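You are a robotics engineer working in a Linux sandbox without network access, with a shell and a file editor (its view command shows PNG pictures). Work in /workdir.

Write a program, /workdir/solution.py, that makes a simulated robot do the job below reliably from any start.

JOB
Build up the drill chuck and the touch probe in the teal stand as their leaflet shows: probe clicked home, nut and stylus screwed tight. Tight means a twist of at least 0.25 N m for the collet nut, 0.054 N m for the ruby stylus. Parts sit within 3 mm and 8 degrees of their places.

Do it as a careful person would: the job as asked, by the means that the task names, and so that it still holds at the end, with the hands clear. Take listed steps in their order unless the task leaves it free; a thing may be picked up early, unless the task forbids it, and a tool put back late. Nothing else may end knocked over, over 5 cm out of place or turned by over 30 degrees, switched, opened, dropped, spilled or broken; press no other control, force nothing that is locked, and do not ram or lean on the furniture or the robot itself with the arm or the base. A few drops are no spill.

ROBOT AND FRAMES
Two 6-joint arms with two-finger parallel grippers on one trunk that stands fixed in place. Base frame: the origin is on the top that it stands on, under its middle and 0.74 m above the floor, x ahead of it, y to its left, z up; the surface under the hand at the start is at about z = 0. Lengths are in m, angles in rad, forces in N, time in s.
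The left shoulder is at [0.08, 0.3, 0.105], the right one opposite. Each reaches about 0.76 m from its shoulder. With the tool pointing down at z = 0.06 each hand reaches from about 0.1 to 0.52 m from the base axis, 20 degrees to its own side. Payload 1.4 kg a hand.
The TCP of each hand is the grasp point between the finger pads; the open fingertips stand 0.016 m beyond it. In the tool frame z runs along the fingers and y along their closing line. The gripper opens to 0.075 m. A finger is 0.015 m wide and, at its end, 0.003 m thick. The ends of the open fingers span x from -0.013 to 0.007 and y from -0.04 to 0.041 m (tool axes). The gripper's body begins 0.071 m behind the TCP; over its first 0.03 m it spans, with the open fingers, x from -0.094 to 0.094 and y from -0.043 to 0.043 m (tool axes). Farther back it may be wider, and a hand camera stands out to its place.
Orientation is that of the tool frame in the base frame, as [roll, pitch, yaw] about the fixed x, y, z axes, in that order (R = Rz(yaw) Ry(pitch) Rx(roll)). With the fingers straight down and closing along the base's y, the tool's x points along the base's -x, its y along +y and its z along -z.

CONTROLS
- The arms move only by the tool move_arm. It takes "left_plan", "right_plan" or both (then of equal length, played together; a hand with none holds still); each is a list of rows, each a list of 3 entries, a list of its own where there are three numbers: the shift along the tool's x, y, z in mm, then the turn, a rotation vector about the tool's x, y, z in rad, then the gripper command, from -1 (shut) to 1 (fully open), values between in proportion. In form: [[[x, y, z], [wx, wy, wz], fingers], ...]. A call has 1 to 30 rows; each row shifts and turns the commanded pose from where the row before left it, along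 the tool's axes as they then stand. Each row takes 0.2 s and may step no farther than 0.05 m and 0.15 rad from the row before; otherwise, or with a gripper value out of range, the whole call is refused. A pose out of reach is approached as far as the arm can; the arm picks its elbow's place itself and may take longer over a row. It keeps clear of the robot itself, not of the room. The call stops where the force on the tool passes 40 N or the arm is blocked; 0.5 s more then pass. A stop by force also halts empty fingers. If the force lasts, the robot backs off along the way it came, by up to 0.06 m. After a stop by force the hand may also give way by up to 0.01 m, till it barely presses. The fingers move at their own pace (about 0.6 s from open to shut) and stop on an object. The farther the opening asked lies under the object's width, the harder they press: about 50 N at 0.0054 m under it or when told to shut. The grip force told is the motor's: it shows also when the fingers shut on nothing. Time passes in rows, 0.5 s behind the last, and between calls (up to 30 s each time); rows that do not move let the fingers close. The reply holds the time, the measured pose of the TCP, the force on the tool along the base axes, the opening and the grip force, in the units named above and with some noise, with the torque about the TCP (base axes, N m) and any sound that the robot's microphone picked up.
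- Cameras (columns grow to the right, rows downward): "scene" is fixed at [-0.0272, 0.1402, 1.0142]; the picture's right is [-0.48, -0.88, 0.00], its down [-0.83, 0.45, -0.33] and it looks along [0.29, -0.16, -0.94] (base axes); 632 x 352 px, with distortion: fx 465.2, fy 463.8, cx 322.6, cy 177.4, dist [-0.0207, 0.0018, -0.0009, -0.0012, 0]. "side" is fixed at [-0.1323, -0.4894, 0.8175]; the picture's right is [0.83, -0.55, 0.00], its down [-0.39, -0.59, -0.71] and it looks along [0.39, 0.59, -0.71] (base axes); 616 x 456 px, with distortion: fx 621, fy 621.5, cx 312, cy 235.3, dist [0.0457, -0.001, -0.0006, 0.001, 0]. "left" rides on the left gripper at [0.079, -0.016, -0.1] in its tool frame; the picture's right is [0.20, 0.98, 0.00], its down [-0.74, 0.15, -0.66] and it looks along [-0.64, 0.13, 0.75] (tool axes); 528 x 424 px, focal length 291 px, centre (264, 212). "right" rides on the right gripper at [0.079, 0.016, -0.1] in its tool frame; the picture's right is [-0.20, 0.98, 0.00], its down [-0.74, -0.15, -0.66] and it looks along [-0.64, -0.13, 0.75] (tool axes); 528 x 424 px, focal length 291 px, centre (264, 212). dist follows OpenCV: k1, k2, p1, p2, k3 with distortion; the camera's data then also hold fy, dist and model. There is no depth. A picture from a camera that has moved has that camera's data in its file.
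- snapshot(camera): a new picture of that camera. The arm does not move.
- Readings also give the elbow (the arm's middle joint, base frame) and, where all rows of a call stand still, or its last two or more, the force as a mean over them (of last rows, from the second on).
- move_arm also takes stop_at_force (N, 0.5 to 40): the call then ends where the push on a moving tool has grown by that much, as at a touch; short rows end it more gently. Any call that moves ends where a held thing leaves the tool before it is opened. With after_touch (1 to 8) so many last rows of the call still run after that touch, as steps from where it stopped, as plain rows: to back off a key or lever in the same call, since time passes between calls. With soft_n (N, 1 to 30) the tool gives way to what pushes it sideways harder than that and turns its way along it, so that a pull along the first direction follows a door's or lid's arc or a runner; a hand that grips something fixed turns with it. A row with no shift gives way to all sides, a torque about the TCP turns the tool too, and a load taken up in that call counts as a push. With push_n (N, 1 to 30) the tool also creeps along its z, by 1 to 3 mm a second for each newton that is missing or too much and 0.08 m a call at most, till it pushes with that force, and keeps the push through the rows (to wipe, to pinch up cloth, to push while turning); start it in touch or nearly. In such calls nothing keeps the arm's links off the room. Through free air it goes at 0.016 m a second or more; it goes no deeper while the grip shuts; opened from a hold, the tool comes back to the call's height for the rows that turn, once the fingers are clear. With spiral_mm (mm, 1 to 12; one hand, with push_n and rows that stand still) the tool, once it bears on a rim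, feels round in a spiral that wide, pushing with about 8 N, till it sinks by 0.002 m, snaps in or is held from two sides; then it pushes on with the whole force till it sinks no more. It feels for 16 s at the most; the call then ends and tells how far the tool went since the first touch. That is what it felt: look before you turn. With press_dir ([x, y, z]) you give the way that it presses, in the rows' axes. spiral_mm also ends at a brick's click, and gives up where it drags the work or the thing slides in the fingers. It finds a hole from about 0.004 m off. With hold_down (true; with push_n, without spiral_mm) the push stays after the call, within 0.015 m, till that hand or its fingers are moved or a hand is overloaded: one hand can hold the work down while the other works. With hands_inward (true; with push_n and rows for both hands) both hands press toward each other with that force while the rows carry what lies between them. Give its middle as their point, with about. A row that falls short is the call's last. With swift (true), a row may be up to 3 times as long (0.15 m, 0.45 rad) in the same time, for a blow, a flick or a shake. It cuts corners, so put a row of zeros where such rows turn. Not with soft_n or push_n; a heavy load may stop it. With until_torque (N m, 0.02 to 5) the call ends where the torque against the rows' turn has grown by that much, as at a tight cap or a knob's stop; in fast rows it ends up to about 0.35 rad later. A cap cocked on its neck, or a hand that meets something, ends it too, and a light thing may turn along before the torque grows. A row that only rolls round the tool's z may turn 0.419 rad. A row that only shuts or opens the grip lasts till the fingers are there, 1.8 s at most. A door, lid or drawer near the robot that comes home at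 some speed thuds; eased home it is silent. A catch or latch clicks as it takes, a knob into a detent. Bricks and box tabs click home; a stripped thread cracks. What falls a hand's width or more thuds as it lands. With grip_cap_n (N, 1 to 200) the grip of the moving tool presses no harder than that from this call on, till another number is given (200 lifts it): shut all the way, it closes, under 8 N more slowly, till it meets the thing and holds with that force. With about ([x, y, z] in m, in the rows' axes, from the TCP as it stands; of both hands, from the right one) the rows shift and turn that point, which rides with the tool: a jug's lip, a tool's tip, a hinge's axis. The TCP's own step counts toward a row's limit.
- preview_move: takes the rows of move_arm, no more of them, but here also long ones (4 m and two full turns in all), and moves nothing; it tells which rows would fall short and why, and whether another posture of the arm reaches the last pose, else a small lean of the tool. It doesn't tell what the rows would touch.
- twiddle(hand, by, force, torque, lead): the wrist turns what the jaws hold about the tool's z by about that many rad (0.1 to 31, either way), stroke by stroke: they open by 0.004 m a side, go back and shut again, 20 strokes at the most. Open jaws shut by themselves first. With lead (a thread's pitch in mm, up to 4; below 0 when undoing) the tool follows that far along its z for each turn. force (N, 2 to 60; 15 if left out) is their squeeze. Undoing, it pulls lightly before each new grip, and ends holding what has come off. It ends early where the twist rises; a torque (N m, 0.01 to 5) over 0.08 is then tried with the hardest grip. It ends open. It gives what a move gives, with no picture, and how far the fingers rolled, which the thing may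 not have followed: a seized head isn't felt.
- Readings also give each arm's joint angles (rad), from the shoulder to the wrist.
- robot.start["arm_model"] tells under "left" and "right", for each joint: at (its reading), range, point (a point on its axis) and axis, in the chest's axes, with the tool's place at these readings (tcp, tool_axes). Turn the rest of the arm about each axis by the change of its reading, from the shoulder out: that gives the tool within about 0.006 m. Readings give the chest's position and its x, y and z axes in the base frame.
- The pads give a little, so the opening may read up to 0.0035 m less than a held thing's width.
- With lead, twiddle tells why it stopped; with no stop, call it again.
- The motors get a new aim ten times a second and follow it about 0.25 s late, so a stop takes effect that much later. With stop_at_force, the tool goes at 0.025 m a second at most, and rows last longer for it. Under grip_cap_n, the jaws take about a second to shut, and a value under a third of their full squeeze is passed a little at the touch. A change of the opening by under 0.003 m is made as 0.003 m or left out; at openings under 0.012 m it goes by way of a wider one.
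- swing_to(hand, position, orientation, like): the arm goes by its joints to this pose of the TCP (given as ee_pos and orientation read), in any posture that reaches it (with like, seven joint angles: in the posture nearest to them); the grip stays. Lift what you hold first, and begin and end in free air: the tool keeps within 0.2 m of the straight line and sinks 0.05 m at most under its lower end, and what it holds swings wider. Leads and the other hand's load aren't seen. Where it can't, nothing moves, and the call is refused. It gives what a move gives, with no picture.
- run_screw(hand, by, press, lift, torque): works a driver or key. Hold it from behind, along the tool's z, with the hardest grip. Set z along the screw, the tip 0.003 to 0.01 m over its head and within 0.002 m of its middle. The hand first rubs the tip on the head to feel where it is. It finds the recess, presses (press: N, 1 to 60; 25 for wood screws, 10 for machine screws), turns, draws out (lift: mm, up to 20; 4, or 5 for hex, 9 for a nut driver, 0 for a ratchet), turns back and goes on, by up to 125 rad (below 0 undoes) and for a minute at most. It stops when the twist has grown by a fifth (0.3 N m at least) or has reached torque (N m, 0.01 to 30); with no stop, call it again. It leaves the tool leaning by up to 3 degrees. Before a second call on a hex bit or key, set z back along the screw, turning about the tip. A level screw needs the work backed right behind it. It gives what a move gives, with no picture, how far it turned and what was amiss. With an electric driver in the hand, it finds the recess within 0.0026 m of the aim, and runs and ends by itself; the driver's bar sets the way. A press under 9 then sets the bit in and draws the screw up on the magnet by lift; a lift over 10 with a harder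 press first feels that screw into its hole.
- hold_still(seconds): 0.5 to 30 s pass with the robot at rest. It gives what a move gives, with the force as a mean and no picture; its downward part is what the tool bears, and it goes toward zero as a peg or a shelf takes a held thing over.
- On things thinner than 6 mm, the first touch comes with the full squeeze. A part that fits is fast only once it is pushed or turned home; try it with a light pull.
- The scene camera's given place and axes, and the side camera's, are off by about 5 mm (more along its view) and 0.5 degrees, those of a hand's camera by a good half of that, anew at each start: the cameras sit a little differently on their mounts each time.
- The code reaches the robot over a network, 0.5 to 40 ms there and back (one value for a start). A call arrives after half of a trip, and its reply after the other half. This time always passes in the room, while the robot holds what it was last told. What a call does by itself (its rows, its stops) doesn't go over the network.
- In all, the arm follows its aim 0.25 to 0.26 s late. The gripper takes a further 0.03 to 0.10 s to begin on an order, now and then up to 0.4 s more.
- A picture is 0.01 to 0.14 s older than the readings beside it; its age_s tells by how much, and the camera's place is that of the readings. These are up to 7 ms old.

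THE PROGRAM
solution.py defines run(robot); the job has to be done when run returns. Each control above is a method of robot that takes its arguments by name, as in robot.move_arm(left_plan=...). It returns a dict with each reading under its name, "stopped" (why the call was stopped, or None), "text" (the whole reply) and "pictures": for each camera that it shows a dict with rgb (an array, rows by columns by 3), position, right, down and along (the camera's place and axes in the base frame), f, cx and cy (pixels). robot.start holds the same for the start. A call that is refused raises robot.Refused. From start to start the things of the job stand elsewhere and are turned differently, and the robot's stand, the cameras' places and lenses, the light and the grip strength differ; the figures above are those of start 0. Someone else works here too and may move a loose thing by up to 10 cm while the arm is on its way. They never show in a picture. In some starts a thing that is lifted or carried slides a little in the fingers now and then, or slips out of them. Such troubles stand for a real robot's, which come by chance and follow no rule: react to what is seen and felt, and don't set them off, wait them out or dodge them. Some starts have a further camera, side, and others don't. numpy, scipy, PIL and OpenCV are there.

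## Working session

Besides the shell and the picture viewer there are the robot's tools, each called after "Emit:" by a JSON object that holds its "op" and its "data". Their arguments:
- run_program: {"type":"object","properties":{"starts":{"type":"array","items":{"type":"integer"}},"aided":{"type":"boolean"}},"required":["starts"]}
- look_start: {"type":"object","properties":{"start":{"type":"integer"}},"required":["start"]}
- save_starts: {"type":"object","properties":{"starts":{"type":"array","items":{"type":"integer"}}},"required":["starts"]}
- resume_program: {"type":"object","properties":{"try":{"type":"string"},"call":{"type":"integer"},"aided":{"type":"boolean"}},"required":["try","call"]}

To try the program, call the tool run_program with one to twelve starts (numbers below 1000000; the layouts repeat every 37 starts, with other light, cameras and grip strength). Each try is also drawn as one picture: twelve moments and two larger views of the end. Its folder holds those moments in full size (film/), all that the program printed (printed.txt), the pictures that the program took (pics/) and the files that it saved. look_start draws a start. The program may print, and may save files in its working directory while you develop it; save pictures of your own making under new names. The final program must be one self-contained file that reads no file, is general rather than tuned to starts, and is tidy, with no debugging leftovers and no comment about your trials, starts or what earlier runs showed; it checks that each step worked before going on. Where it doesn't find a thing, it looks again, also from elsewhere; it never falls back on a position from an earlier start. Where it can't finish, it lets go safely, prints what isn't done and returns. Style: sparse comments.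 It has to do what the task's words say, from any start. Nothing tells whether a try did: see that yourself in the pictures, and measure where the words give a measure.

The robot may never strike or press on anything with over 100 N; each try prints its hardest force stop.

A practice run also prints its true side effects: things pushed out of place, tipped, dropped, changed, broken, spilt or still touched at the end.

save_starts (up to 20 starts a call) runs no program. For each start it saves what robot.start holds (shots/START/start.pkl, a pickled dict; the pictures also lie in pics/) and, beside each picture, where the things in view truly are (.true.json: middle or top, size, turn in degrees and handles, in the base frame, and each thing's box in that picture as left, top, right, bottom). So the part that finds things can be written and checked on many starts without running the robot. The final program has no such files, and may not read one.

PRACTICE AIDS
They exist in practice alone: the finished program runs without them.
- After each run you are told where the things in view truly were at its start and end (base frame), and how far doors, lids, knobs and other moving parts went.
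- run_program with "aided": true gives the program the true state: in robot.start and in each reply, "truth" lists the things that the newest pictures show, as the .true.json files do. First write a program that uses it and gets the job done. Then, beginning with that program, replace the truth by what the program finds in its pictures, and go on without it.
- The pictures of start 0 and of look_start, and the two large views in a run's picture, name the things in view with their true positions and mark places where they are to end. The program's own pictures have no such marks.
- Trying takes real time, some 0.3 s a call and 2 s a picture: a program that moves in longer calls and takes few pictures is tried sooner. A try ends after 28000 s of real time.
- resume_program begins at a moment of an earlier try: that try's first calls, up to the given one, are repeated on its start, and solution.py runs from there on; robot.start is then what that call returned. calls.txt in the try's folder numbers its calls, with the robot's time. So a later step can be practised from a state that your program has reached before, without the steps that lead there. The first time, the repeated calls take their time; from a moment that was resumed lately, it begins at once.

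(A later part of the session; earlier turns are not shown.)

```bash
cd /workdir && cat src/e_cell.py src/f_survey.py
```

```text
# ---------------------------------------------------------------- the work place

ROOM = 0.36, 0.54
BEYOND_PLATE = [(-90, -410, 0), (75, -272, 36)], [(-110, -800, 0), (90, -410, 75)]


class Cell:
    """Both arms, what stands round them, and the ways between."""

    def __init__(self, robot):
        self.robot = robot
        self.random = np.random.default_rng(0)
        self.robot_pose = np.eye(4)
        self.arms = [Arm(self, "left"), Arm(self, "right")]
        self.stands = make_stands()
        self.parts = {name: Part(name) for name in PROFILES}
        self.loose = [self.parts[name] for name in ORDER]
        self.furniture, self.keep_out, self.fixed_cameras = [], [], {}
        self.floor = 0.115
        self.heard = ""
        for arm in self.arms:
            arm.read(robot.start)

    def ask(self, control, **arguments):
        reply = getattr(self.robot, control)(**arguments)
        if "left_ee_pos" in reply:
            self.heard += "".join(line for line in reply["text"].splitlines() if "heard" in line)
            for arm in self.arms:
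                arm.read(reply)
            for arm in self.arms:
                if part := arm.load:
                    part.T = arm.tool @ arm.load_pose
                    if arm.opening < arm.grasp.width / 2:
                        arm.load = None
                        for each in self.arms:
                            each.aim = each.command = each.q
                        raise Trouble(f"the {part.name} slipped out of the fingers")
        return reply

    def other(self, arm):
        return self.arms[arm is self.arms[0]]

    def solids(self, *without):
        return [self.stands] + [p for p in self.parts.values() if p.T is not None and p not in without]

    def room_for(self, balls, without=(), sink=0.0):
        """The least distance of each set of balls from the bench and what stands on it."""
        centres, radii = balls[..., :3], balls[..., 3]
        free = np.minimum.reduce([centres[..., 2] - self.floor + sink, ROOM[0] - centres[..., 0], ROOM[1] - centres[..., 1]])
        for solid in self.solids(*without) + self.furniture + self.keep_out:
            free = np.minimum(free, solid.distance(centres))
        return (free - radii).min(-1)

    def clearance(self, arm, q, opening=None, without=(), alone=False):
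        links, hand = arm.balls(q, opening)
        if arm.load and arm.load not in without:
            hand = np.concatenate([hand, moved_balls(arm.frames(q)[-1] @ arm.load_pose, arm.load.balls)], -2)
        moving = np.concatenate([links[..., 5:, :], hand], -2)
        free = self.room_for(moving, (arm.load, *without))
        other = self.other(arm)
        other_links, other_hand = other.balls(other.q)
        others = other_links[:2] if alone else np.vstack([other_links, other_hand[::3]])
        for a, b in ((hand[..., ::4, :], links[..., :6, :]), (moving[..., ::2, :], others)):
            apart = np.sqrt(np.abs((a[..., :3] ** 2).sum(-1)[..., None] + (b[..., :3] ** 2).sum(-1)[..., None, :]
                                   - 2 * a[..., :3] @ b[..., :3].swapaxes(-1, -2)))
            free = np.minimum(free, (apart - a[..., 3:] - b[..., None, :, 3]).min((-1, -2)) - 0.02)
        return free - (0.02, 0.01, 0.005, 0)[min(len(arm.sights), 3)]

    def travel(self, arm, goal, pace=1.0):
        """Takes an arm to these joint angles. False if there is no free way."""
        if slack(goal) < -0.01:
            return False
        way = Router(self, arm, goal).way()
        if way is None:
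            return False
        arm.resync()
        stopped = arm.follow(arm.rows_through(way[1:], pace))
        if stopped:
            raise Trouble(f"the {arm.name} arm was stopped on its way: {stopped}")
        return True

    def picture(self, camera, T=None):
        view = View(self.ask("snapshot", camera=camera)["pictures"][camera], camera, T)
        if T is None:
            view.T = self.robot_pose @ view.T
        view.block_out(np.vstack([balls for arm in self.arms for balls in arm.balls(arm.q)]))
        return view

    def look(self, arm, wait=0.5):
        if wait:
            self.ask("hold_still", seconds=wait)
        view = self.picture(arm.name, arm.tool @ arm.lens())
        view.q, view.strain = arm.q, arm.strain(arm.q)
        self.place(arm, view)
        arm.bias = view.T @ inv(arm.camera_model(view.q, view.strain, arm.errors))
        if arm.load:
            arm.load.T = arm.tool @ arm.load_pose
        return view

    def place(self, arm, view):
        """Finds where a hand's picture was taken by the stands' edges in it, which adds to the arm's calibration."""
        expected, J = arm.camera_slopes(view.q, view.strain)
        spread = J @ arm.doubt @ J.T + PICTURE_SCATTER * (1 + 9 * norm(arm.effort(chain(view.q))))
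        distance = np.clip(self.stands.distance(expected[None, :3, 3], 1)[0], 0.08, 0.25)
        doubt = 290 * np.sqrt(np.trace(spread[3:, 3:]) + np.trace(spread[:3, :3]) / distance ** 2)
        solids = self.solids() + self.furniture
        for search in (doubt > 4, 1, 2):
            view.T = expected
            edges = view.edges_of(self.stands, solids)
            if search and len(edges) > 60:
                view.aim_at(edges[::len(edges) // 100 + 1], search * spread, int(np.clip(30 * doubt ** 2, 1000, 25000)), self.random)
            information, fits = place_camera(view, self.stands, solids, expected, spread, (6, 4, 3, 2, 2) if search else (4, 3, 2))
            miss = gap(expected, view.T)
            if fits.sum() > min(20 + 5 * doubt, 120) and fits.mean() > (0.8 if search else 0.7) and miss @ inv(spread) @ miss < 60:
                view.placed = True
                arm.sights.append((view.q, view.strain, view.T, information))
                arm.calibrate()
                return
        view.T = expected

    def viewpoints(self, arm, target, near, far, count, steepest=0.25):
        """Joint angles from which the hand's camera has the target in its picture, above the fingers."""
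        r, n = self.random, 12000
        ways = unit(r.normal(size=(n, 3)))
        ways[:, 2] = np.abs(ways[:, 2])
        cameras = frame(target + ways * r.uniform(near, far, (n, 1)), -ways, r.normal(size=(n, 3)))
        cameras = cameras @ pose(turn=r.uniform([-0.4, -0.35, 0], [-0.2, 0.35, 0], (n, 3)))
        q = arm.solve(cameras[ways[:, 2] > steepest] @ inv(arm.lens()), roughly=True)
        q = q[slack(q) > 0.06]
        q = q[nimbleness(q) > 0.08][:3 * count] if len(q) else q
        return q[self.clearance(arm, q) > 0.025][:count] if len(q) else q

    def sight_of(self, arm, q, points, without=()):
        """Which points the hand's camera would see from q."""
        T = arm.frames(q)[-1] @ arm.lens()
        x, y, depth = carry(inv(T), points).T
        seen = (depth > 0.04) & (np.abs(x) < 0.85 * depth) & (y > -0.68 * depth) & (y < 0.4 * depth)
        seen &= (y < -0.2 * depth) | (np.abs(x) < 0.2 * depth) | (np.abs(x) > 0.55 * depth + y)
        for solid in self.solids(*without) + self.furniture:
            seen[seen] = ~solid.hides(points[seen], T[:3, 3])
        other = self.other(arm)
        links, hand = other.balls(other.q)
        balls = np.vstack([links, hand[hand[:, 3] > 0.004]])
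        rays, to_balls = points[seen] - T[:3, 3], balls[:, :3] - T[:3, 3]
        along = unit(rays) @ to_balls.T
        seen[seen] = ~((along > 0) & (along < norm(rays, axis=1)[:, None])
                       & ((to_balls ** 2).sum(1) - along ** 2 < balls[:, 3] ** 2)).any(1)
        return seen

    def observe(self, arm, points, others=(), near=0.15, steepest=0.1, without=()):
        """A placed picture of these points, from another side than the other views; None if there is none."""
        middle, marks = points.mean(0), self.stands.own_edges[::12, :3]
        q = np.vstack([self.viewpoints(arm, middle - [0, 0, down], a, b, 40, steepest)
                       for down, a, b in ((0, near, 0.25), (0.03, 0.2, 0.33), (0.03, 0.3, 0.5))])
        if not len(q):
            return None
        rays = middle - (arm.frames(q)[-1] @ arm.lens())[:, :3, 3]
        seen = np.array([self.sight_of(arm, one, np.vstack([points, marks]), without) for one in q])
        score = seen[:, :len(points)].mean(1) ** 2 * np.minimum(seen[:, len(points):].sum(1) / 16, 1) ** 2
        score *= (1.2 - np.abs(unit(rays)[:, 2]) ** 2) / (0.1 + norm(rays, axis=1)) / (1 + 0.1 * np.abs(q - arm.q).max(1))
        for view in others:
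            score *= 1.1 - (unit(rays[:, :2]) @ unit((middle - view.eye)[:2])) ** 2
        for i in np.argsort(-score)[:4]:
            if score[i] > 0 and self.travel(arm, q[i]):
                view = self.look(arm)
                if view.placed:
                    return view
        return None


class Router:
    """Finds a free way in joint space."""

    def __init__(self, cell, arm, goal):
        self.cell, self.arm, self.random = cell, arm, cell.random
        self.ends = np.array([arm.q, goal])
        self.end_room = cell.clearance(arm, self.ends) - 0.002

    def advance(self, a, b):
        """As far as the straight move from a to b is free."""
        way = np.linspace(a, b, int(np.abs(b - a).max() / 0.025) + 2)
        for i in range(0, len(way), 16):
            q = way[i:i + 16]
            need = np.minimum(0.016, (self.end_room + 0.025 * np.abs(q[:, None] - self.ends).max(-1)).min(1))
            blocked = self.cell.clearance(self.arm, q) < need
            if blocked.any():
                return way[max(i + blocked.argmax() - 2, 0)]
        return b

    def free(self, a, b):
        return self.advance(a, b) is b

    def grow(self, tree, towards):
        branch = min(tree, key=lambda branch: norm((branch[-1] - towards) * [2, 2, 1.5, 1, 0.7, 0.7]))
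        tree.append(branch + [self.advance(branch[-1], towards)])
        return tree[-1]

    def explore(self):
        """Trees of ways grow from both ends until they meet."""
        start, goal = self.ends
        if self.free(start, goal):
            return [start, goal]
        trees = [[start]], [[goal]]
        for turn in range(240):
            mine, theirs = trees[turn % 2], trees[1 - turn % 2]
            near = mine[self.random.integers(len(mine))][-1] if turn % 4 < 2 else start + self.random.random() * (goal - start)
            vias = np.clip(near + (0.25 + turn / 300) * self.random.normal(size=(8, 6)), LOW + 0.05, HIGH - 0.05)
            branch = self.grow(mine, vias[np.minimum(self.cell.clearance(self.arm, vias), 0.04).argmax()])
            other = self.grow(theirs, branch[-1])
            if other[-1] is branch[-1]:
                rest, way = (branch + other[-2::-1])[::1 - 2 * (turn % 2)], [start]
                while len(rest) > 1:
                    rest = rest[next(i for i in range(len(rest) - 1, 0, -1) if i == 1 or self.free(rest[0], rest[i])):]
                    way.append(rest[0])
                return way
        return None

    def risk(self, a, b):
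        """How long a load is on the way from a to b, weighed by what it would do if it fell."""
        q = np.linspace(*np.broadcast_arrays(a, b), 7)
        T = self.arm.root(self.arm.errors) @ chain(q)[-1]
        steps, (x, y, z) = gap(T[:-1], T[1:]), np.moveaxis((T[:-1] + T[1:])[..., :3, 3] / 2, -1, 0)
        length = np.sqrt((steps ** 2) @ np.repeat([1, 0.1], 3) + 0.01 * (np.diff(q, axis=0) ** 2).sum(-1))
        return (length * (1 + (z / 0.08) ** 2 * (1 + 2 * (ramp(x, 0.04, 0.16) + ramp(-y, 0.12, 0.28) + ramp(-x, 0.14, 0.3))))).sum(0)

    def keep_low(self, way):
        while len(way) < 6:
            i = np.argmax([self.risk(a, b) for a, b in zip(way, way[1:])])
            way.insert(i + 1, (way[i] + way[i + 1]) / 2)
        for size in np.geomspace(0.25, 0.04, 14):
            for i in range(1, len(way) - 1):
                before, after = way[i - 1], way[i + 1]
                towards = before + self.random.random((60, 1)) * (after - before)
                tries = way[i] + 0.7 * self.random.random((60, 1)) ** 2 * (towards - way[i]) + 0.5 * size * self.random.normal(size=(60, 6))
                tries = np.vstack([way[i], tries.clip(LOW + 0.03, HIGH - 0.03)])
                risk = self.risk(before, tries) + self.risk(tries, after)
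                tries = tries[np.argsort(risk)[:(risk < risk[0]).sum()]]
                for q in tries[self.cell.clearance(self.arm, tries) > 0.016][:3] if len(tries) else ():
                    if self.free(before, q) and self.free(q, after):
                        way[i] = q
                        break
        return way

    def way(self):
        way = self.explore()
        if way is None or not self.arm.load:
            return way
        ways = [way] + [self.explore() or way for _ in range(4 * (len(way) > 2))]
        return self.keep_low(min(ways, key=lambda way: sum(map(self.risk, way, way[1:]))))


# ---------------------------------------------------------------- getting to know the place

RESTING = np.array([0, -0.6, 0.1, -0.3, 0, 0])
LEAFLET_LEAN, LEAFLET_STRIPS = spin(Y, PI / 6), [(-0.22, 0.22), (-0.68, -0.42)]


def find_stands(view):
    """The stands' pose in the frame that the view's pose is given in, or None."""
    stands = make_stands()
    red, green, blue = np.moveaxis(np.log(view.image + 8), -1, 0)
    places = grid(np.arange(0.1, 0.5, 0.006), np.arange(-0.5, 0.55, 0.006), [0])
    spots = np.array([(0, 0, 72), (24, 0, 72), (-24, 0, 72), (27, 25, 72), (-27, 25, 72), (27, -25, 72), (-27, -25, 72)]) * MM
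    teal = np.sort(view.sample(np.minimum(green, blue) - red, view.project(places[:, None] + spots)), 1)[:, 2]
    places = places[np.argsort(-teal)[:500]]
    poses = pose(places[:, None], np.radians(np.arange(-30, 31, 2))[:, None] * Z).reshape(-1, 4, 4)
    stands.T = pose(places.mean(0))
    edges = stands.own_edges[~stands.hides(carry(stands.T, stands.own_edges[:, :3]), view.eye)]
    stands.T = poses[view.edge_score(view.edge_maps(1.2), edges[::len(edges) // 150 + 1], poses).argmax()]
    share, count, _ = fit_solid(stands, [view], [], np.diag([0.01, 0.01, 0.004, 0.005, 0.005, 0.03]) ** 2, (3, 3, 2, 2))
    return stands.T if share > 0.75 and count > 300 else None


def find_leaflet(views, y_from, y_to):
    """A leaning leaflet, or None."""
    sheet = Solid([(0, -212, 0), (60, 212, 307)], edges=outline([(0, -211, 6), (0, 211, 6), (0, 211, 307), (0, -211, 307)], 9))
    x, y, yaw = grid(np.arange(0.09, 0.27, 0.006), np.arange(y_from, y_to, 0.008), np.radians(np.arange(-16, 17, 2))).T
    poses = pose(np.column_stack([x, y, 0 * x]), yaw[:, None] * Z) @ LEAFLET_LEAN
    sheet.T = poses[sum(view.edge_score(view.edge_maps(1.5), sheet.own_edges[::2], poses) for view in views).argmax()]
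    share, count, _ = fit_solid(sheet, views, [], np.diag([0.01, 0.01, 0.002, 0.003, 0.01, 0.03]) ** 2, (3, 2, 2))
    return sheet if share * count > 35 and share > 0.6 else None


def fit_leaflets(cell, views):
    for i, strip in enumerate(LEAFLET_STRIPS, 2):
        sheet = find_leaflet([view for view in views if view.camera in cell.fixed_cameras], *strip)
        if sheet:
            fit_solid(sheet, views, [cell.stands], np.diag([0.006, 0.006, 0.001, 0.002, 0.003, 0.015]) ** 2, (9, 6, 4, 3))
            cell.furniture[i] = sheet
        say('  leaflet', sheet and mm(sheet.T[:3, 3]))  #D


def find_place(cell):
    """Raises the hands, and finds the stands and what else must be kept clear of."""
    for arm in cell.arms:
        arm.follow(arm.rows_through([arm.q - [0, 0.3, 0, 0, 0, 0]]))
    for headings in ((0.55, -0.55), (-0.7, -0.55), (0.55, 0.7), (0.0, 0.0)):
        for arm, heading in zip(cell.arms, headings):
            arm.follow(arm.rows_through([RESTING + [heading, 0, 0, 0, 0, 0]]))
        cell.ask("hold_still", seconds=0.5)
        views = [cell.picture(name) for name in ("scene", "side") if name in cell.robot.start["pictures"]]
        found = [(view, T) for view in views for T in [find_stands(view)] if T is not None]
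        if found:
            break
    else:
        raise Trouble("the teal stand was not found")
    T = found[0][1]
    cell.robot_pose = inv(frame(T[:3, 3] * [1, 1, 0], Z, T[:3, 0]))
    for view, T in found:
        view.T = inv(T) @ view.T
    views = [view for view, _ in found]
    cell.fixed_cameras = {view.camera: view.T for view in views}
    mounts = [[(15, y - 106, 0), (105, y + 106, 6)] for y in (-300, 300)]
    post = Solid(mounts, [(0, 0, 0, 35, 57, 57), (0, 0, 35, 110, 42, 42), (0, 0, 110, 560, 30, 30)], cell.robot_pose, dark=True)
    cell.keep_out = [Solid(cones=[(0, 0, 560, 900, 170, 170)], T=cell.robot_pose)]
    # Until a leaflet is made out, the whole strip where it may stand is kept clear.
    strips = [Solid([(0, a / MM - 210, 0), (60, b / MM + 210, 307)], T=pose([0.14, 0, 0]) @ LEAFLET_LEAN) for a, b in LEAFLET_STRIPS]
    cell.furniture = [post, Solid(BEYOND_PLATE), *strips]
    fit_leaflets(cell, views)
    return views


def rest(cell, arm):
    """Takes an arm up and out of the way."""
    away = np.sign(cell.robot_pose[1, 3] + 0.3 * arm.side + 0.06 * arm.side)
    for heading in (0.7 * away, 0.4 * away, 0, -0.4 * away):
        q = RESTING + [heading, 0, 0, 0, 0, 0]
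        if np.abs(arm.q - q).max() < 0.05 or cell.clearance(arm, q) > 0.03 and cell.travel(arm, q):
            return


def survey(cell, counts):
    """Pictures from both hands that between them calibrate the arms and show the whole bench."""
    spots = grid(np.arange(-0.28, 0.18, 0.035), np.arange(-0.32, 0.35, 0.035), [0.02])
    spots = spots[np.minimum.reduce([s.distance(spots) for s in [cell.stands] + cell.furniture]) > 0.008]
    marks = cell.stands.own_edges[::16, :3]
    shown, views = np.zeros(len(spots)), []
    for arm, count in zip(cell.arms, counts):
        for _ in range(count):
            targets = spots[np.argsort(shown + 0.3 * cell.random.random(len(spots)))[:6]] * cell.random.uniform(0, 0.8, (6, 1))
            q = np.vstack([cell.viewpoints(arm, target, 0.22, 0.42, 15, 0.4) for target in targets])
            if not len(q):
                continue
            T, J = arm.camera_slopes(q, arm.strain(q))
            learnt = np.linalg.slogdet(np.eye(6) + J @ arm.doubt @ J.swapaxes(1, 2) @ inv(PICTURE_SCATTER))[1]
            seen = np.array([cell.sight_of(arm, one, np.vstack([spots, marks])) for one in q])
            sharp = seen[:, :len(spots)] * np.minimum(1, 0.33 / norm(spots - T[:, None, :3, 3], axis=-1)) ** 2
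            marked = np.minimum(seen[:, len(spots):].sum(1) / (14 if arm.sights else 24), 1) ** 2
            score = marked * (learnt + 3) + 0.08 * sharp @ 0.3 ** shown - 1.5 * np.abs(q - arm.q).max(1)
            for i in np.argsort(-score)[:5]:
                if cell.travel(arm, q[i]):
                    views.append(cell.look(arm))
                    shown += sharp[i]
                    break
        rest(cell, arm)
        for view in views:
            if view.camera == arm.name and not view.placed:
                cell.place(arm, view)
    return [view for view in views if view.placed]
```

```bash
cd /workdir && cat src/g_find.py src/h_grasp.py
```

```text
# ---------------------------------------------------------------- finding the parts

BENCH = (-0.31, -0.37), (0.2, 0.4)


def cover(view, solids):
    """For each pixel, the height from which on nothing known stands before a point seen there."""
    width, height = view.size
    rays = view.rays(grid(np.arange(1, height, 3), np.arange(1, width, 3))[:, ::-1].astype(float))
    levels = np.full(len(rays), 9, np.float32)
    for level in (0.001, 0.011, 0.021, 0.04, 0.075):
        todo = np.flatnonzero((levels == 9) & (rays[:, 2] < -0.1))
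        points = view.eye + rays[todo] * ((level - view.eye[2]) / rays[todo, 2:])
        free = (points[:, 0] > -0.335) & (points[:, 0] < 0.38) & (np.abs(points[:, 1]) < 0.55)
        for solid in solids:
            hidden = np.flatnonzero(free)[solid.hides(points[free], view.eye)]
            free[hidden] = False
            levels[todo[hidden]] -= solid.dark
        levels[todo[free]] = level
    levels = cv2.resize(levels.reshape(len(range(1, height, 3)), -1), (width, height), interpolation=cv2.INTER_NEAREST)
    return np.where(view.robot_depth > 8, cv2.dilate(levels, np.ones((5, 5))), 9)


def colour_evidence(view, solids):
    """For each material, how much a pixel speaks for it rather than for the bench or a known thing; last, the cover."""
    levels = cover(view, solids)
    bare = levels < 0.005
    if bare.sum() < 500:
        return np.full((6, *levels.shape), 9, np.float32)
    tone = np.log(view.image + 6)
    red, green, blue = np.moveaxis(tone - np.median(tone[bare], 0), -1, 0)
    light, cold, greenish = (red + green + blue) / 3, blue - red, green - (red + blue) / 2
    is_blue = ramp(cold, 0.95, 1.25) * ramp(greenish, 0.2, 0.12)
    is_teal = ramp(cold, 0.6, 0.85) * ramp(greenish, 0.08, 0.16)
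    is_gold = ramp(cold, -0.15, -0.35) * ramp(greenish, 0.06, 0.16)
    is_ruby = ramp(greenish, -0.15, -0.3)
    is_grey = ramp(cold, 0.15, 0.35) * ramp(cold, 1.2, 0.95) * (1 - is_ruby)
    is_dark = ramp(light, -0.2, -0.5) * np.maximum(is_grey, ramp(light, -0.9, -1.2)) * (1 - is_teal)
    is_brown = 1 - np.maximum.reduce([ramp(cold, 0.15, 0.35), is_gold, is_ruby, is_dark])
    match = np.array([is_grey * (1 - 0.3 * is_dark) * (1 - is_teal), np.maximum(is_dark, 0.4 * is_grey), is_blue, is_gold, is_ruby])
    usual = np.where(bare, is_brown, np.maximum(is_grey * (1 - is_dark), is_teal))
    return np.concatenate([match * (1 - usual) - (1 - match) * (0.4 + 0.6 * usual), levels[None]]).astype(np.float32)


def weigh(view, evidence, material, points):
    """The evidence for the materials at these points and how far it counts, each by the view's sharpness there."""
    pixels, depth = view.project(points), view.depth(points)
    x, y = np.moveaxis(np.rint(np.clip(pixels, 0, view.size - 1)).astype(int), -1, 0)
    weight = (np.abs(pixels - view.size / 2) < view.size / 2).all(-1) * (depth > 0.04) * np.minimum(view.focal[0] / 1000 / depth, 1)
    weight *= points[..., 2] > evidence[-1, y, x] - 0.005
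    return weight * evidence[material, y, x], weight


def colour_score(part, poses, views, evidence, every=1, only=None):
    total, count, beside = 0, 0.1 * len(views), np.arange(0, 48, every) % 3 == 0
    for view, maps in zip(views, evidence):
        eye = ((view.eye - poses[:, :3, 3])[:, None] @ poses[:, :3, :3])[:, 0] - part.middle * Z
        i = np.rint(np.arccos(unit(eye)[:, 2]) * 12 / PI).astype(int)
        points = carry(poses @ spin(Z, np.arctan2(eye[:, 1], eye[:, 0])), part.spots[i, ::every])
        material = part.spot_material[i, ::every]
        votes, weights = np.array(weigh(view, maps, material, points)) * (1 if only is None else 2 * (material == only))
        share = part.area[i] / part.area.max()
        total += share * (votes[:, ~beside].mean(1) - 0.7 * np.maximum(votes[:, beside], 0).mean(1))
        count += share * weights[:, ~beside].mean(1)
    return total / count


def likely_poses(cell, part, views, evidence, around, reach):
    """For each way that the part can rest, the few poses that the pictures' colours speak for most."""
    pitch = min(0.007, part.r.max() / 2)
    places = grid(*(np.arange(a, b, pitch) for a, b in zip(*BENCH)))
    places = places[norm(places - around[:2], axis=1) < reach]
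    telling = [np.array([(maps[part.own] + maps[part.material].max(0)) / 2, maps[-1]]) for maps in evidence]

    def scores(guesses, every=1):
        return colour_score(part, part.at_rest(*guesses.T, lean), views, evidence, every)

    for lean in part.rests if len(places) else ():
        lying = np.sin(lean) > 0.1
        marks = carry(part.at_rest(*places.T, 0 * places[:, 0], lean), np.array([part.mark * Z]))[:, 0]
        free = np.minimum.reduce([s.distance(marks) for s in cell.solids(part) + cell.furniture]) > 0.4 * part.radius(part.mark)
        votes, weights = sum(np.array(weigh(view, maps, 0, marks)) for view, maps in zip(views, telling))
        marks = marks[np.argsort(-votes / (weights + 0.1 * len(views)) - 9 * free)[:300]]
        guesses = np.vstack([marks * [1, 1, 0] + heading * Z for heading in np.arange(24 if lying else 1) * PI / 12])
        guesses = guesses[np.argsort(-scores(guesses, 4))[:500]]
        guesses = guesses[np.argsort(-scores(guesses))]
        for _ in range(3):
            best = guesses[0]
            guesses = np.vstack([guesses[(norm(guesses[:, :2] - best[:2], axis=1) > 0.015) | (np.cos(guesses[:, 2] - best[2]) < 0.8)], best])
            for size in (1, 0.4):
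                tries = np.vstack([best, best + size * cell.random.normal(size=(60, 3)) * [pitch / 2, pitch / 2, 0.12]])
                best = tries[scores(tries).argmax()]
            yield part.at_rest(*best, lean)


def rest_doubt(T):
    turn = np.diag([0.03, 0.03, 0.06] if np.sin(tilt(T)) > 0.1 else [0.01] * 3) ** 2
    return np.block([[np.diag([0.003, 0.003, 0.001]) ** 2, 0 * turn], [0 * turn, turn]])


def locate(cell, part, views, around=np.zeros(3), reach=1.0, first=()):
    """Looks for a part in the pictures, to begin with in the poses first. Its pose is None afterwards if they don't show it."""
    solids = cell.solids(part) + cell.furniture
    evidence = [colour_evidence(view, solids) for view in views]

    def fit(T):
        part.T = T
        share, count, _ = fit_solid(part, views, solids, rest_doubt(T), (7, 5, 3, 2, 2), part.middle)
        share *= count / (count + 2 * len(views) + 10)
        colour, own = (colour_score(part, part.T[None], views, evidence, only=only)[0] for only in (None, part.own))
        say('     fit', part.name, mm(part.T[:3, 3]), part.T[:3, 2].round(2), np.round([colour, own, share, count], 2)) if share > .5 and colour > 0 else 0  #D
        return (colour + share if share > 0.55 and own > -0.1 and colour > 0.02 else -1), part.T

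    best = max(map(fit, first), key=lambda result: result[0], default=(-1,))
    if best[0] < 0:
        poses = np.array(list(likely_poses(cell, part, views, evidence, around, reach))).reshape(-1, 4, 4)
        poses = poses[np.argsort(-colour_score(part, poses, views, evidence))[:7]] if len(poses) else poses
        shaken = [nudge(T, cell.random.multivariate_normal(np.zeros(6), rest_doubt(T))) for T in poses[:2] for _ in range(2)]
        best = max(map(fit, [*poses, *shaken]), key=lambda result: result[0], default=best)
    part.T = best[1] if best[0] > 0 else None


def spread_in(T, shifts, turns):
    """Doubt in a pose, from its sizes along and about the axes of the frame T."""
    R = np.kron(np.eye(2), T[:3, :3])
    return R @ np.diag(np.r_[np.broadcast_to(shifts, 3), np.broadcast_to(turns, 3)] ** 2) @ R.T


def refit(cell, part, views, spread, pivot=None):
    """Finds a part anew near where it is thought to be. Returns the share of its outline that fits."""
    solids, expected = cell.solids(part) + cell.furniture, part.T
    shift = pose((part.middle if pivot is None else pivot) * Z)
    shown = [(view, placed(inv(expected), view.edges_of(part, solids))) for view in views]
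    shown = [(view, edges[::len(edges) // 80 + 1]) for view, edges in shown if len(edges) > 5]
    if not shown:
        return 0.0
    steps = cell.random.multivariate_normal(np.zeros(6), 2 * spread, 1500)
    for blur, size in ((2.5, 0.4), (1.2, 0.2), (1.2, 0.1), (1.2, 0)):
        poses = nudge(expected @ shift, steps) @ inv(shift)
        score = np.mean([view.edge_score(view.edge_maps(blur), edges, poses) for view, edges in shown], 0)
        best = steps[np.argsort(0.0006 * (steps @ inv(spread) * steps).sum(1) - score)[:25]]
        steps = np.vstack([best, np.tile(best, (30, 1)) + size * cell.random.multivariate_normal(np.zeros(6), spread, 750)])
    results = []
    for step in [np.zeros(6), *best[:9:3]]:
        part.T = nudge(expected @ shift, step) @ inv(shift)
        share, count, _ = fit_solid(part, views, solids, spread, (4, 3, 2, 2), shift[2, 3], expected)
        results.append((share * count / (count + 5), part.T))
    share, T = max(results, key=lambda result: result[0])
    part.T = frame(T[:3, 3], T[:3, 2], expected[:3, 0])
    return share


def take_stock(cell, part, views, around=np.zeros(3), reach=1.0):
    """Finds a part in new pictures, and with it the loose ones that are not where they were."""
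    fit_leaflets(cell, views)
    missing = [part]
    for other in cell.loose:
        if other is not part and other.T is not None and sum(len(v.edges_of(other, cell.solids() + cell.furniture)) for v in views) > 60:
            thought = other.T
            if refit(cell, other, views, rest_doubt(thought) / 3) < 0.45:
                missing.append(other)
            other.T = thought
    last_seen = [one.T for one in missing]
    for one in missing:
        one.T = None
    for one, T in sorted(zip(missing, last_seen), key=lambda pair: -pair[0].mass):
        if one is part:
            locate(cell, part, views, around, reach, known_places(cell, part))
        else:
            locate(cell, one, views, T[:3, 3], 0.15)
            one.T = T if one.T is None else one.T


def known_places(cell, part):
    """The part's seat, if its turn has come, and the hole in the plate that is made for it."""
    places = [pose(PLATE_HOLES[part.name])] if part.name in PLATE_HOLES else []
    if part is cell.loose[0]:
        seat = Seat(cell, part)
        places += [seat.at(height) for height in (seat.home, seat.release + 0.004)]
    return places


def search(cell, part, around=None):
    """Takes new pictures until they show a part: first of the place where it is likely to be, then of the whole bench."""
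    def from_afar():
        return [cell.picture(name, T) for name, T in cell.fixed_cameras.items()]

    part.T, cell.floor, views = None, 0.055, []
    say(' search', part.name, around)  #D
    try:
        if around is not None:
            spots = around * [1, 1, 0] + grid(*[np.linspace(-0.09, 0.09, 7)] * 2, [0.025])
            for arm in cell.arms:
                views += filter(None, [cell.observe(arm, spots, views, 0.22, 0.6)])
                rest(cell, arm)
            take_stock(cell, part, views + from_afar(), around, 0.17)
        for _ in range(3):
            if part.T is None:
                views = survey(cell, (4, 4))
                take_stock(cell, part, views + from_afar())
    finally:
        cell.floor = 0
    check(cell, cell.robot.truth, [p.name for p in cell.loose])  #D
    if part.T is None:
        raise Trouble(f"the {part.name} was not found")


# ---------------------------------------------------------------- grasps

# A grip: the spot on the part's axis, how far beyond the TCP that lies on the pads, the part's width there,
# and how much wider the fingers open. The tight ones are for parts that lie awkwardly.
GRIPS = {"chuck": [(10, 4, 46, 12), (37, 5, 31.5, 12)], "shank": [(10, 4, 46, 12)], "probe": [(19, 5, 40, 12)],
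         "nut": [(11, 9, 41, 12)], "collet": [(28, 10, 24.4, 12)], "drill": [(68, 4, 12, 12)], "stylus": [(8, 12, 14, 12)]}
TIGHT_GRIPS = {"chuck": [(10, 9, 46, 7), (37, 9, 31.5, 7), (-14, 9, 28, 7)],
               "shank": [(10, 9, 46, 7), (28, 9, 40, 7), (-14, 9, 28, 7)], "probe": [(19, 9, 40, 6), (-6, 9, 20, 8)],
               "nut": [(10, 11, 41, 7)], "collet": [(28, 11, 24.4, 6)], "drill": [(60, 12.5, 12, 9)], "stylus": [(6, 12.5, 14, 8)]}
ROLLS = np.radians(np.arange(-180, 180, 10))
LEANS = np.radians([15, 25, 35, 45, 52, 58, 65, 72, 80, 90, 105, 120, 135, 150])
LEANS = np.r_[LEANS, -LEANS]


def grip_pose(roll, lean, along, depth):
    """The tool in a part's frame: closing across the axis, and leaning so far from pointing down along it."""
    return spin(Z, roll) @ pose(along * Z) @ spin(Y, PI - lean) @ pose([0.003, 0, -depth])


def room_at(cell, arm, poses, opening, without=()):
    """The room at these tool poses; less near the end of the arm's range."""
    q = arm.solve(poses, roughly=True)
    ok = (slack(q) > 0.02) & (poses[..., 2, 2] < 0.1)
    room = np.full(ok.shape, -1.0)
    if ok.any():
        q[ok] = arm.solve(poses[ok])
        ok &= slack(q) > 0.02
    if ok.any():
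        ease = np.minimum((slack(q[ok]) - 0.02) / 10, (nimbleness(q[ok]) - 0.05) / 3)
        room[ok] = np.minimum(cell.clearance(arm, q[ok], opening, without, alone=True), np.where(ease > 0, ease, -1))
    return room


def room_along(cell, arm, poses, opening, without=()):
    """The least room over a series of poses; the first axis runs along the series."""
    room = np.full(poses.shape[1:-2], 1.0)
    for T in poses:
        ok = room > -0.004
        if ok.any():
            room[ok] = np.minimum(room[ok], room_at(cell, arm, T[ok], opening, without))
    return room


def pick_room(cell, arm, part, grips, opening):
    """Room for taking a part with these grips, and whether to come along the fingers or from above."""
    T = part.T @ grips
    room = room_along(cell, arm, np.array([pose(up * Z) @ T for up in (0, 0.05, 0.025)]), opening, (part,))
    ways = np.full((2, *room.shape), -1.0)
    T, ok = T[room > -0.004], room > -0.004
    for way, at in zip(ways, (lambda d: T @ pose(-d * Z), lambda d: pose(d * Z) @ T)) if len(T) else ():
        way[ok] = room_along(cell, arm, np.array([at(d) for d in (0, 0.015, 0.03, 0.05)]), opening)
    return np.minimum(room, ways.max(0)), ways[1] > ways[0] + 0.001


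def spread_out(room, steps):
    """Rates each of ROLLS by its room and by that of its neighbours."""
    return room.clip(-1, 0.004) + 0.02 * sum(np.roll(room.clip(-0.005), k, -1) for k in range(-steps, steps + 1))


class Grasp:
    def __init__(self, arm, grip, lean, roll=0.0, room=0.0, above=False):
        self.arm, self.lean, self.room, self.above = arm, lean, room, above
        self.along, depth, self.width, play = np.array(grip) * MM
        self.opening = self.width + play
        self.hold = grip_pose(roll, lean, self.along, depth)


def grasps(cell, part, grips):
    """For each arm, grip and lean the roomiest way of taking a part where it is."""
    found = []
    for arm in cell.arms:
        for grip in grips:
            along, depth, width, play = np.array(grip) * MM
            room, above = pick_room(cell, arm, part, grip_pose(ROLLS, LEANS[:, None], along, depth), width + play)
            found += [Grasp(arm, grip, LEANS[i], ROLLS[j], room[i, j], above[i, j])
                      for i, j in enumerate(spread_out(room, 3).argmax(1)) if room[i, j] > -0.003]
    return found


# For each part: its socket, what takes it, and the height of its foot or flange
# when it meets the mouth, when the fit gets snug, when it may be let go at the earliest and at the latest, and at home.
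SEATS = {"chuck": (SOCKET_Y, None, 159, 100, 94, 86, 80), "shank": (-SOCKET_Y, None, 159, 100, 94, 86, 80),
         "collet": (SOCKET_Y, "chuck", 130, 120, 118, 111, 108), "drill": (SOCKET_Y, "collet", 140, 139, 120, 109, 108),
         "nut": (SOCKET_Y, "drill", 204, 130, 132, 126, 121.7), "probe": (-SOCKET_Y, "shank", 128, 127, 131, 116, 116),
         "stylus": (-SOCKET_Y, "probe", 167, 166.5, 165.5, 162, 161)}
HOVER = 0.012


class Seat:
    def __init__(self, cell, part):
        self.cell, self.part = cell, part
        self.y, host, *heights = SEATS[part.name]
        self.host = cell.parts.get(host)
        self.mouth, self.snug, self.inside, self.release, self.home = np.array(heights) * MM

    def at(self, height, roll=0.0):
        place = carry(self.host.T, np.array([self.host.z[-1] * Z]))[0, :2] if self.host else (0, self.y)
        return pose([*place, height]) @ spin(Z, roll)

    def holds_part(self):
        T = self.part.T
        return T is not None and norm(T[:2, 3] - self.at(0)[:2, 3]) < 0.005 and tilt(T) < 0.12 and 0.07 < T[2, 3] < self.inside

    def room(self, arm, hold, opening):
        """For each of ROLLS, the room that the arm has while it puts the part in."""
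        heights = self.release, self.mouth + HOVER, (self.mouth + self.release) / 2
        return room_along(self.cell, arm, np.array([self.at(z, ROLLS) @ hold for z in heights]), opening, (self.part,))

    def rate(self, grasp):
        """How well a grasp serves for putting the part in; below zero if it doesn't."""
        room = self.room(grasp.arm, grasp.hold, grasp.opening) if abs(grasp.lean) < 1.6 else np.zeros(1)
        if (room > 0.0005).sum() < 3:
            return -1
        return 0.004 + min(room.max(), 0.003) + 0.0003 * min((room > 0).sum(), 10) - 0.002 * abs(abs(grasp.lean) - 0.6)


def resting_places(cell, part):
    """Free poses to put a part down in, and how well it can be taken to its seat from each."""
    x, y, heading = cell.random.uniform((-0.21, -0.3, -PI), (0.16, 0.34, PI), (3000, 3)).T
    T = part.at_rest(x, y, heading, cell.random.choice(part.put_tilts, len(x)))
    T = T[cell.room_for(moved_balls(T, part.balls), (part,), 1) > 0.025][:300]
    seat, onward = Seat(cell, part), np.zeros(len(T))
    for arm in cell.arms:
        for grasp in (Grasp(arm, GRIPS[part.name][0], lean) for lean in np.radians([35, 45, 52, 58, -35, -45, -58])):
            if (rating := seat.rate(grasp)) > 0:
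                room = level_room(cell, part, grasp, T).max(1)
                onward = np.maximum(onward, (room > 0.001) * (rating + room.clip(0, 0.008)))
    return T, onward


def level_room(cell, part, grasp, places):
    """For each place and each of ROLLS, the room for a grasp there whose fingers close about level."""
    hold = inv(grasp.arm.load_pose) if grasp.arm.load else grasp.hold
    T = places[:, None] @ spin(Z, ROLLS) @ hold
    level = (np.abs(T[..., 2, 1]) < 0.2) & (T[..., 2, 2] < 0)
    room = np.full(level.shape, -1.0)
    room[level] = room_along(cell, grasp.arm, np.array([T[level], pose(0.05 * Z) @ T[level]]), grasp.opening, (part,))
    return room
```

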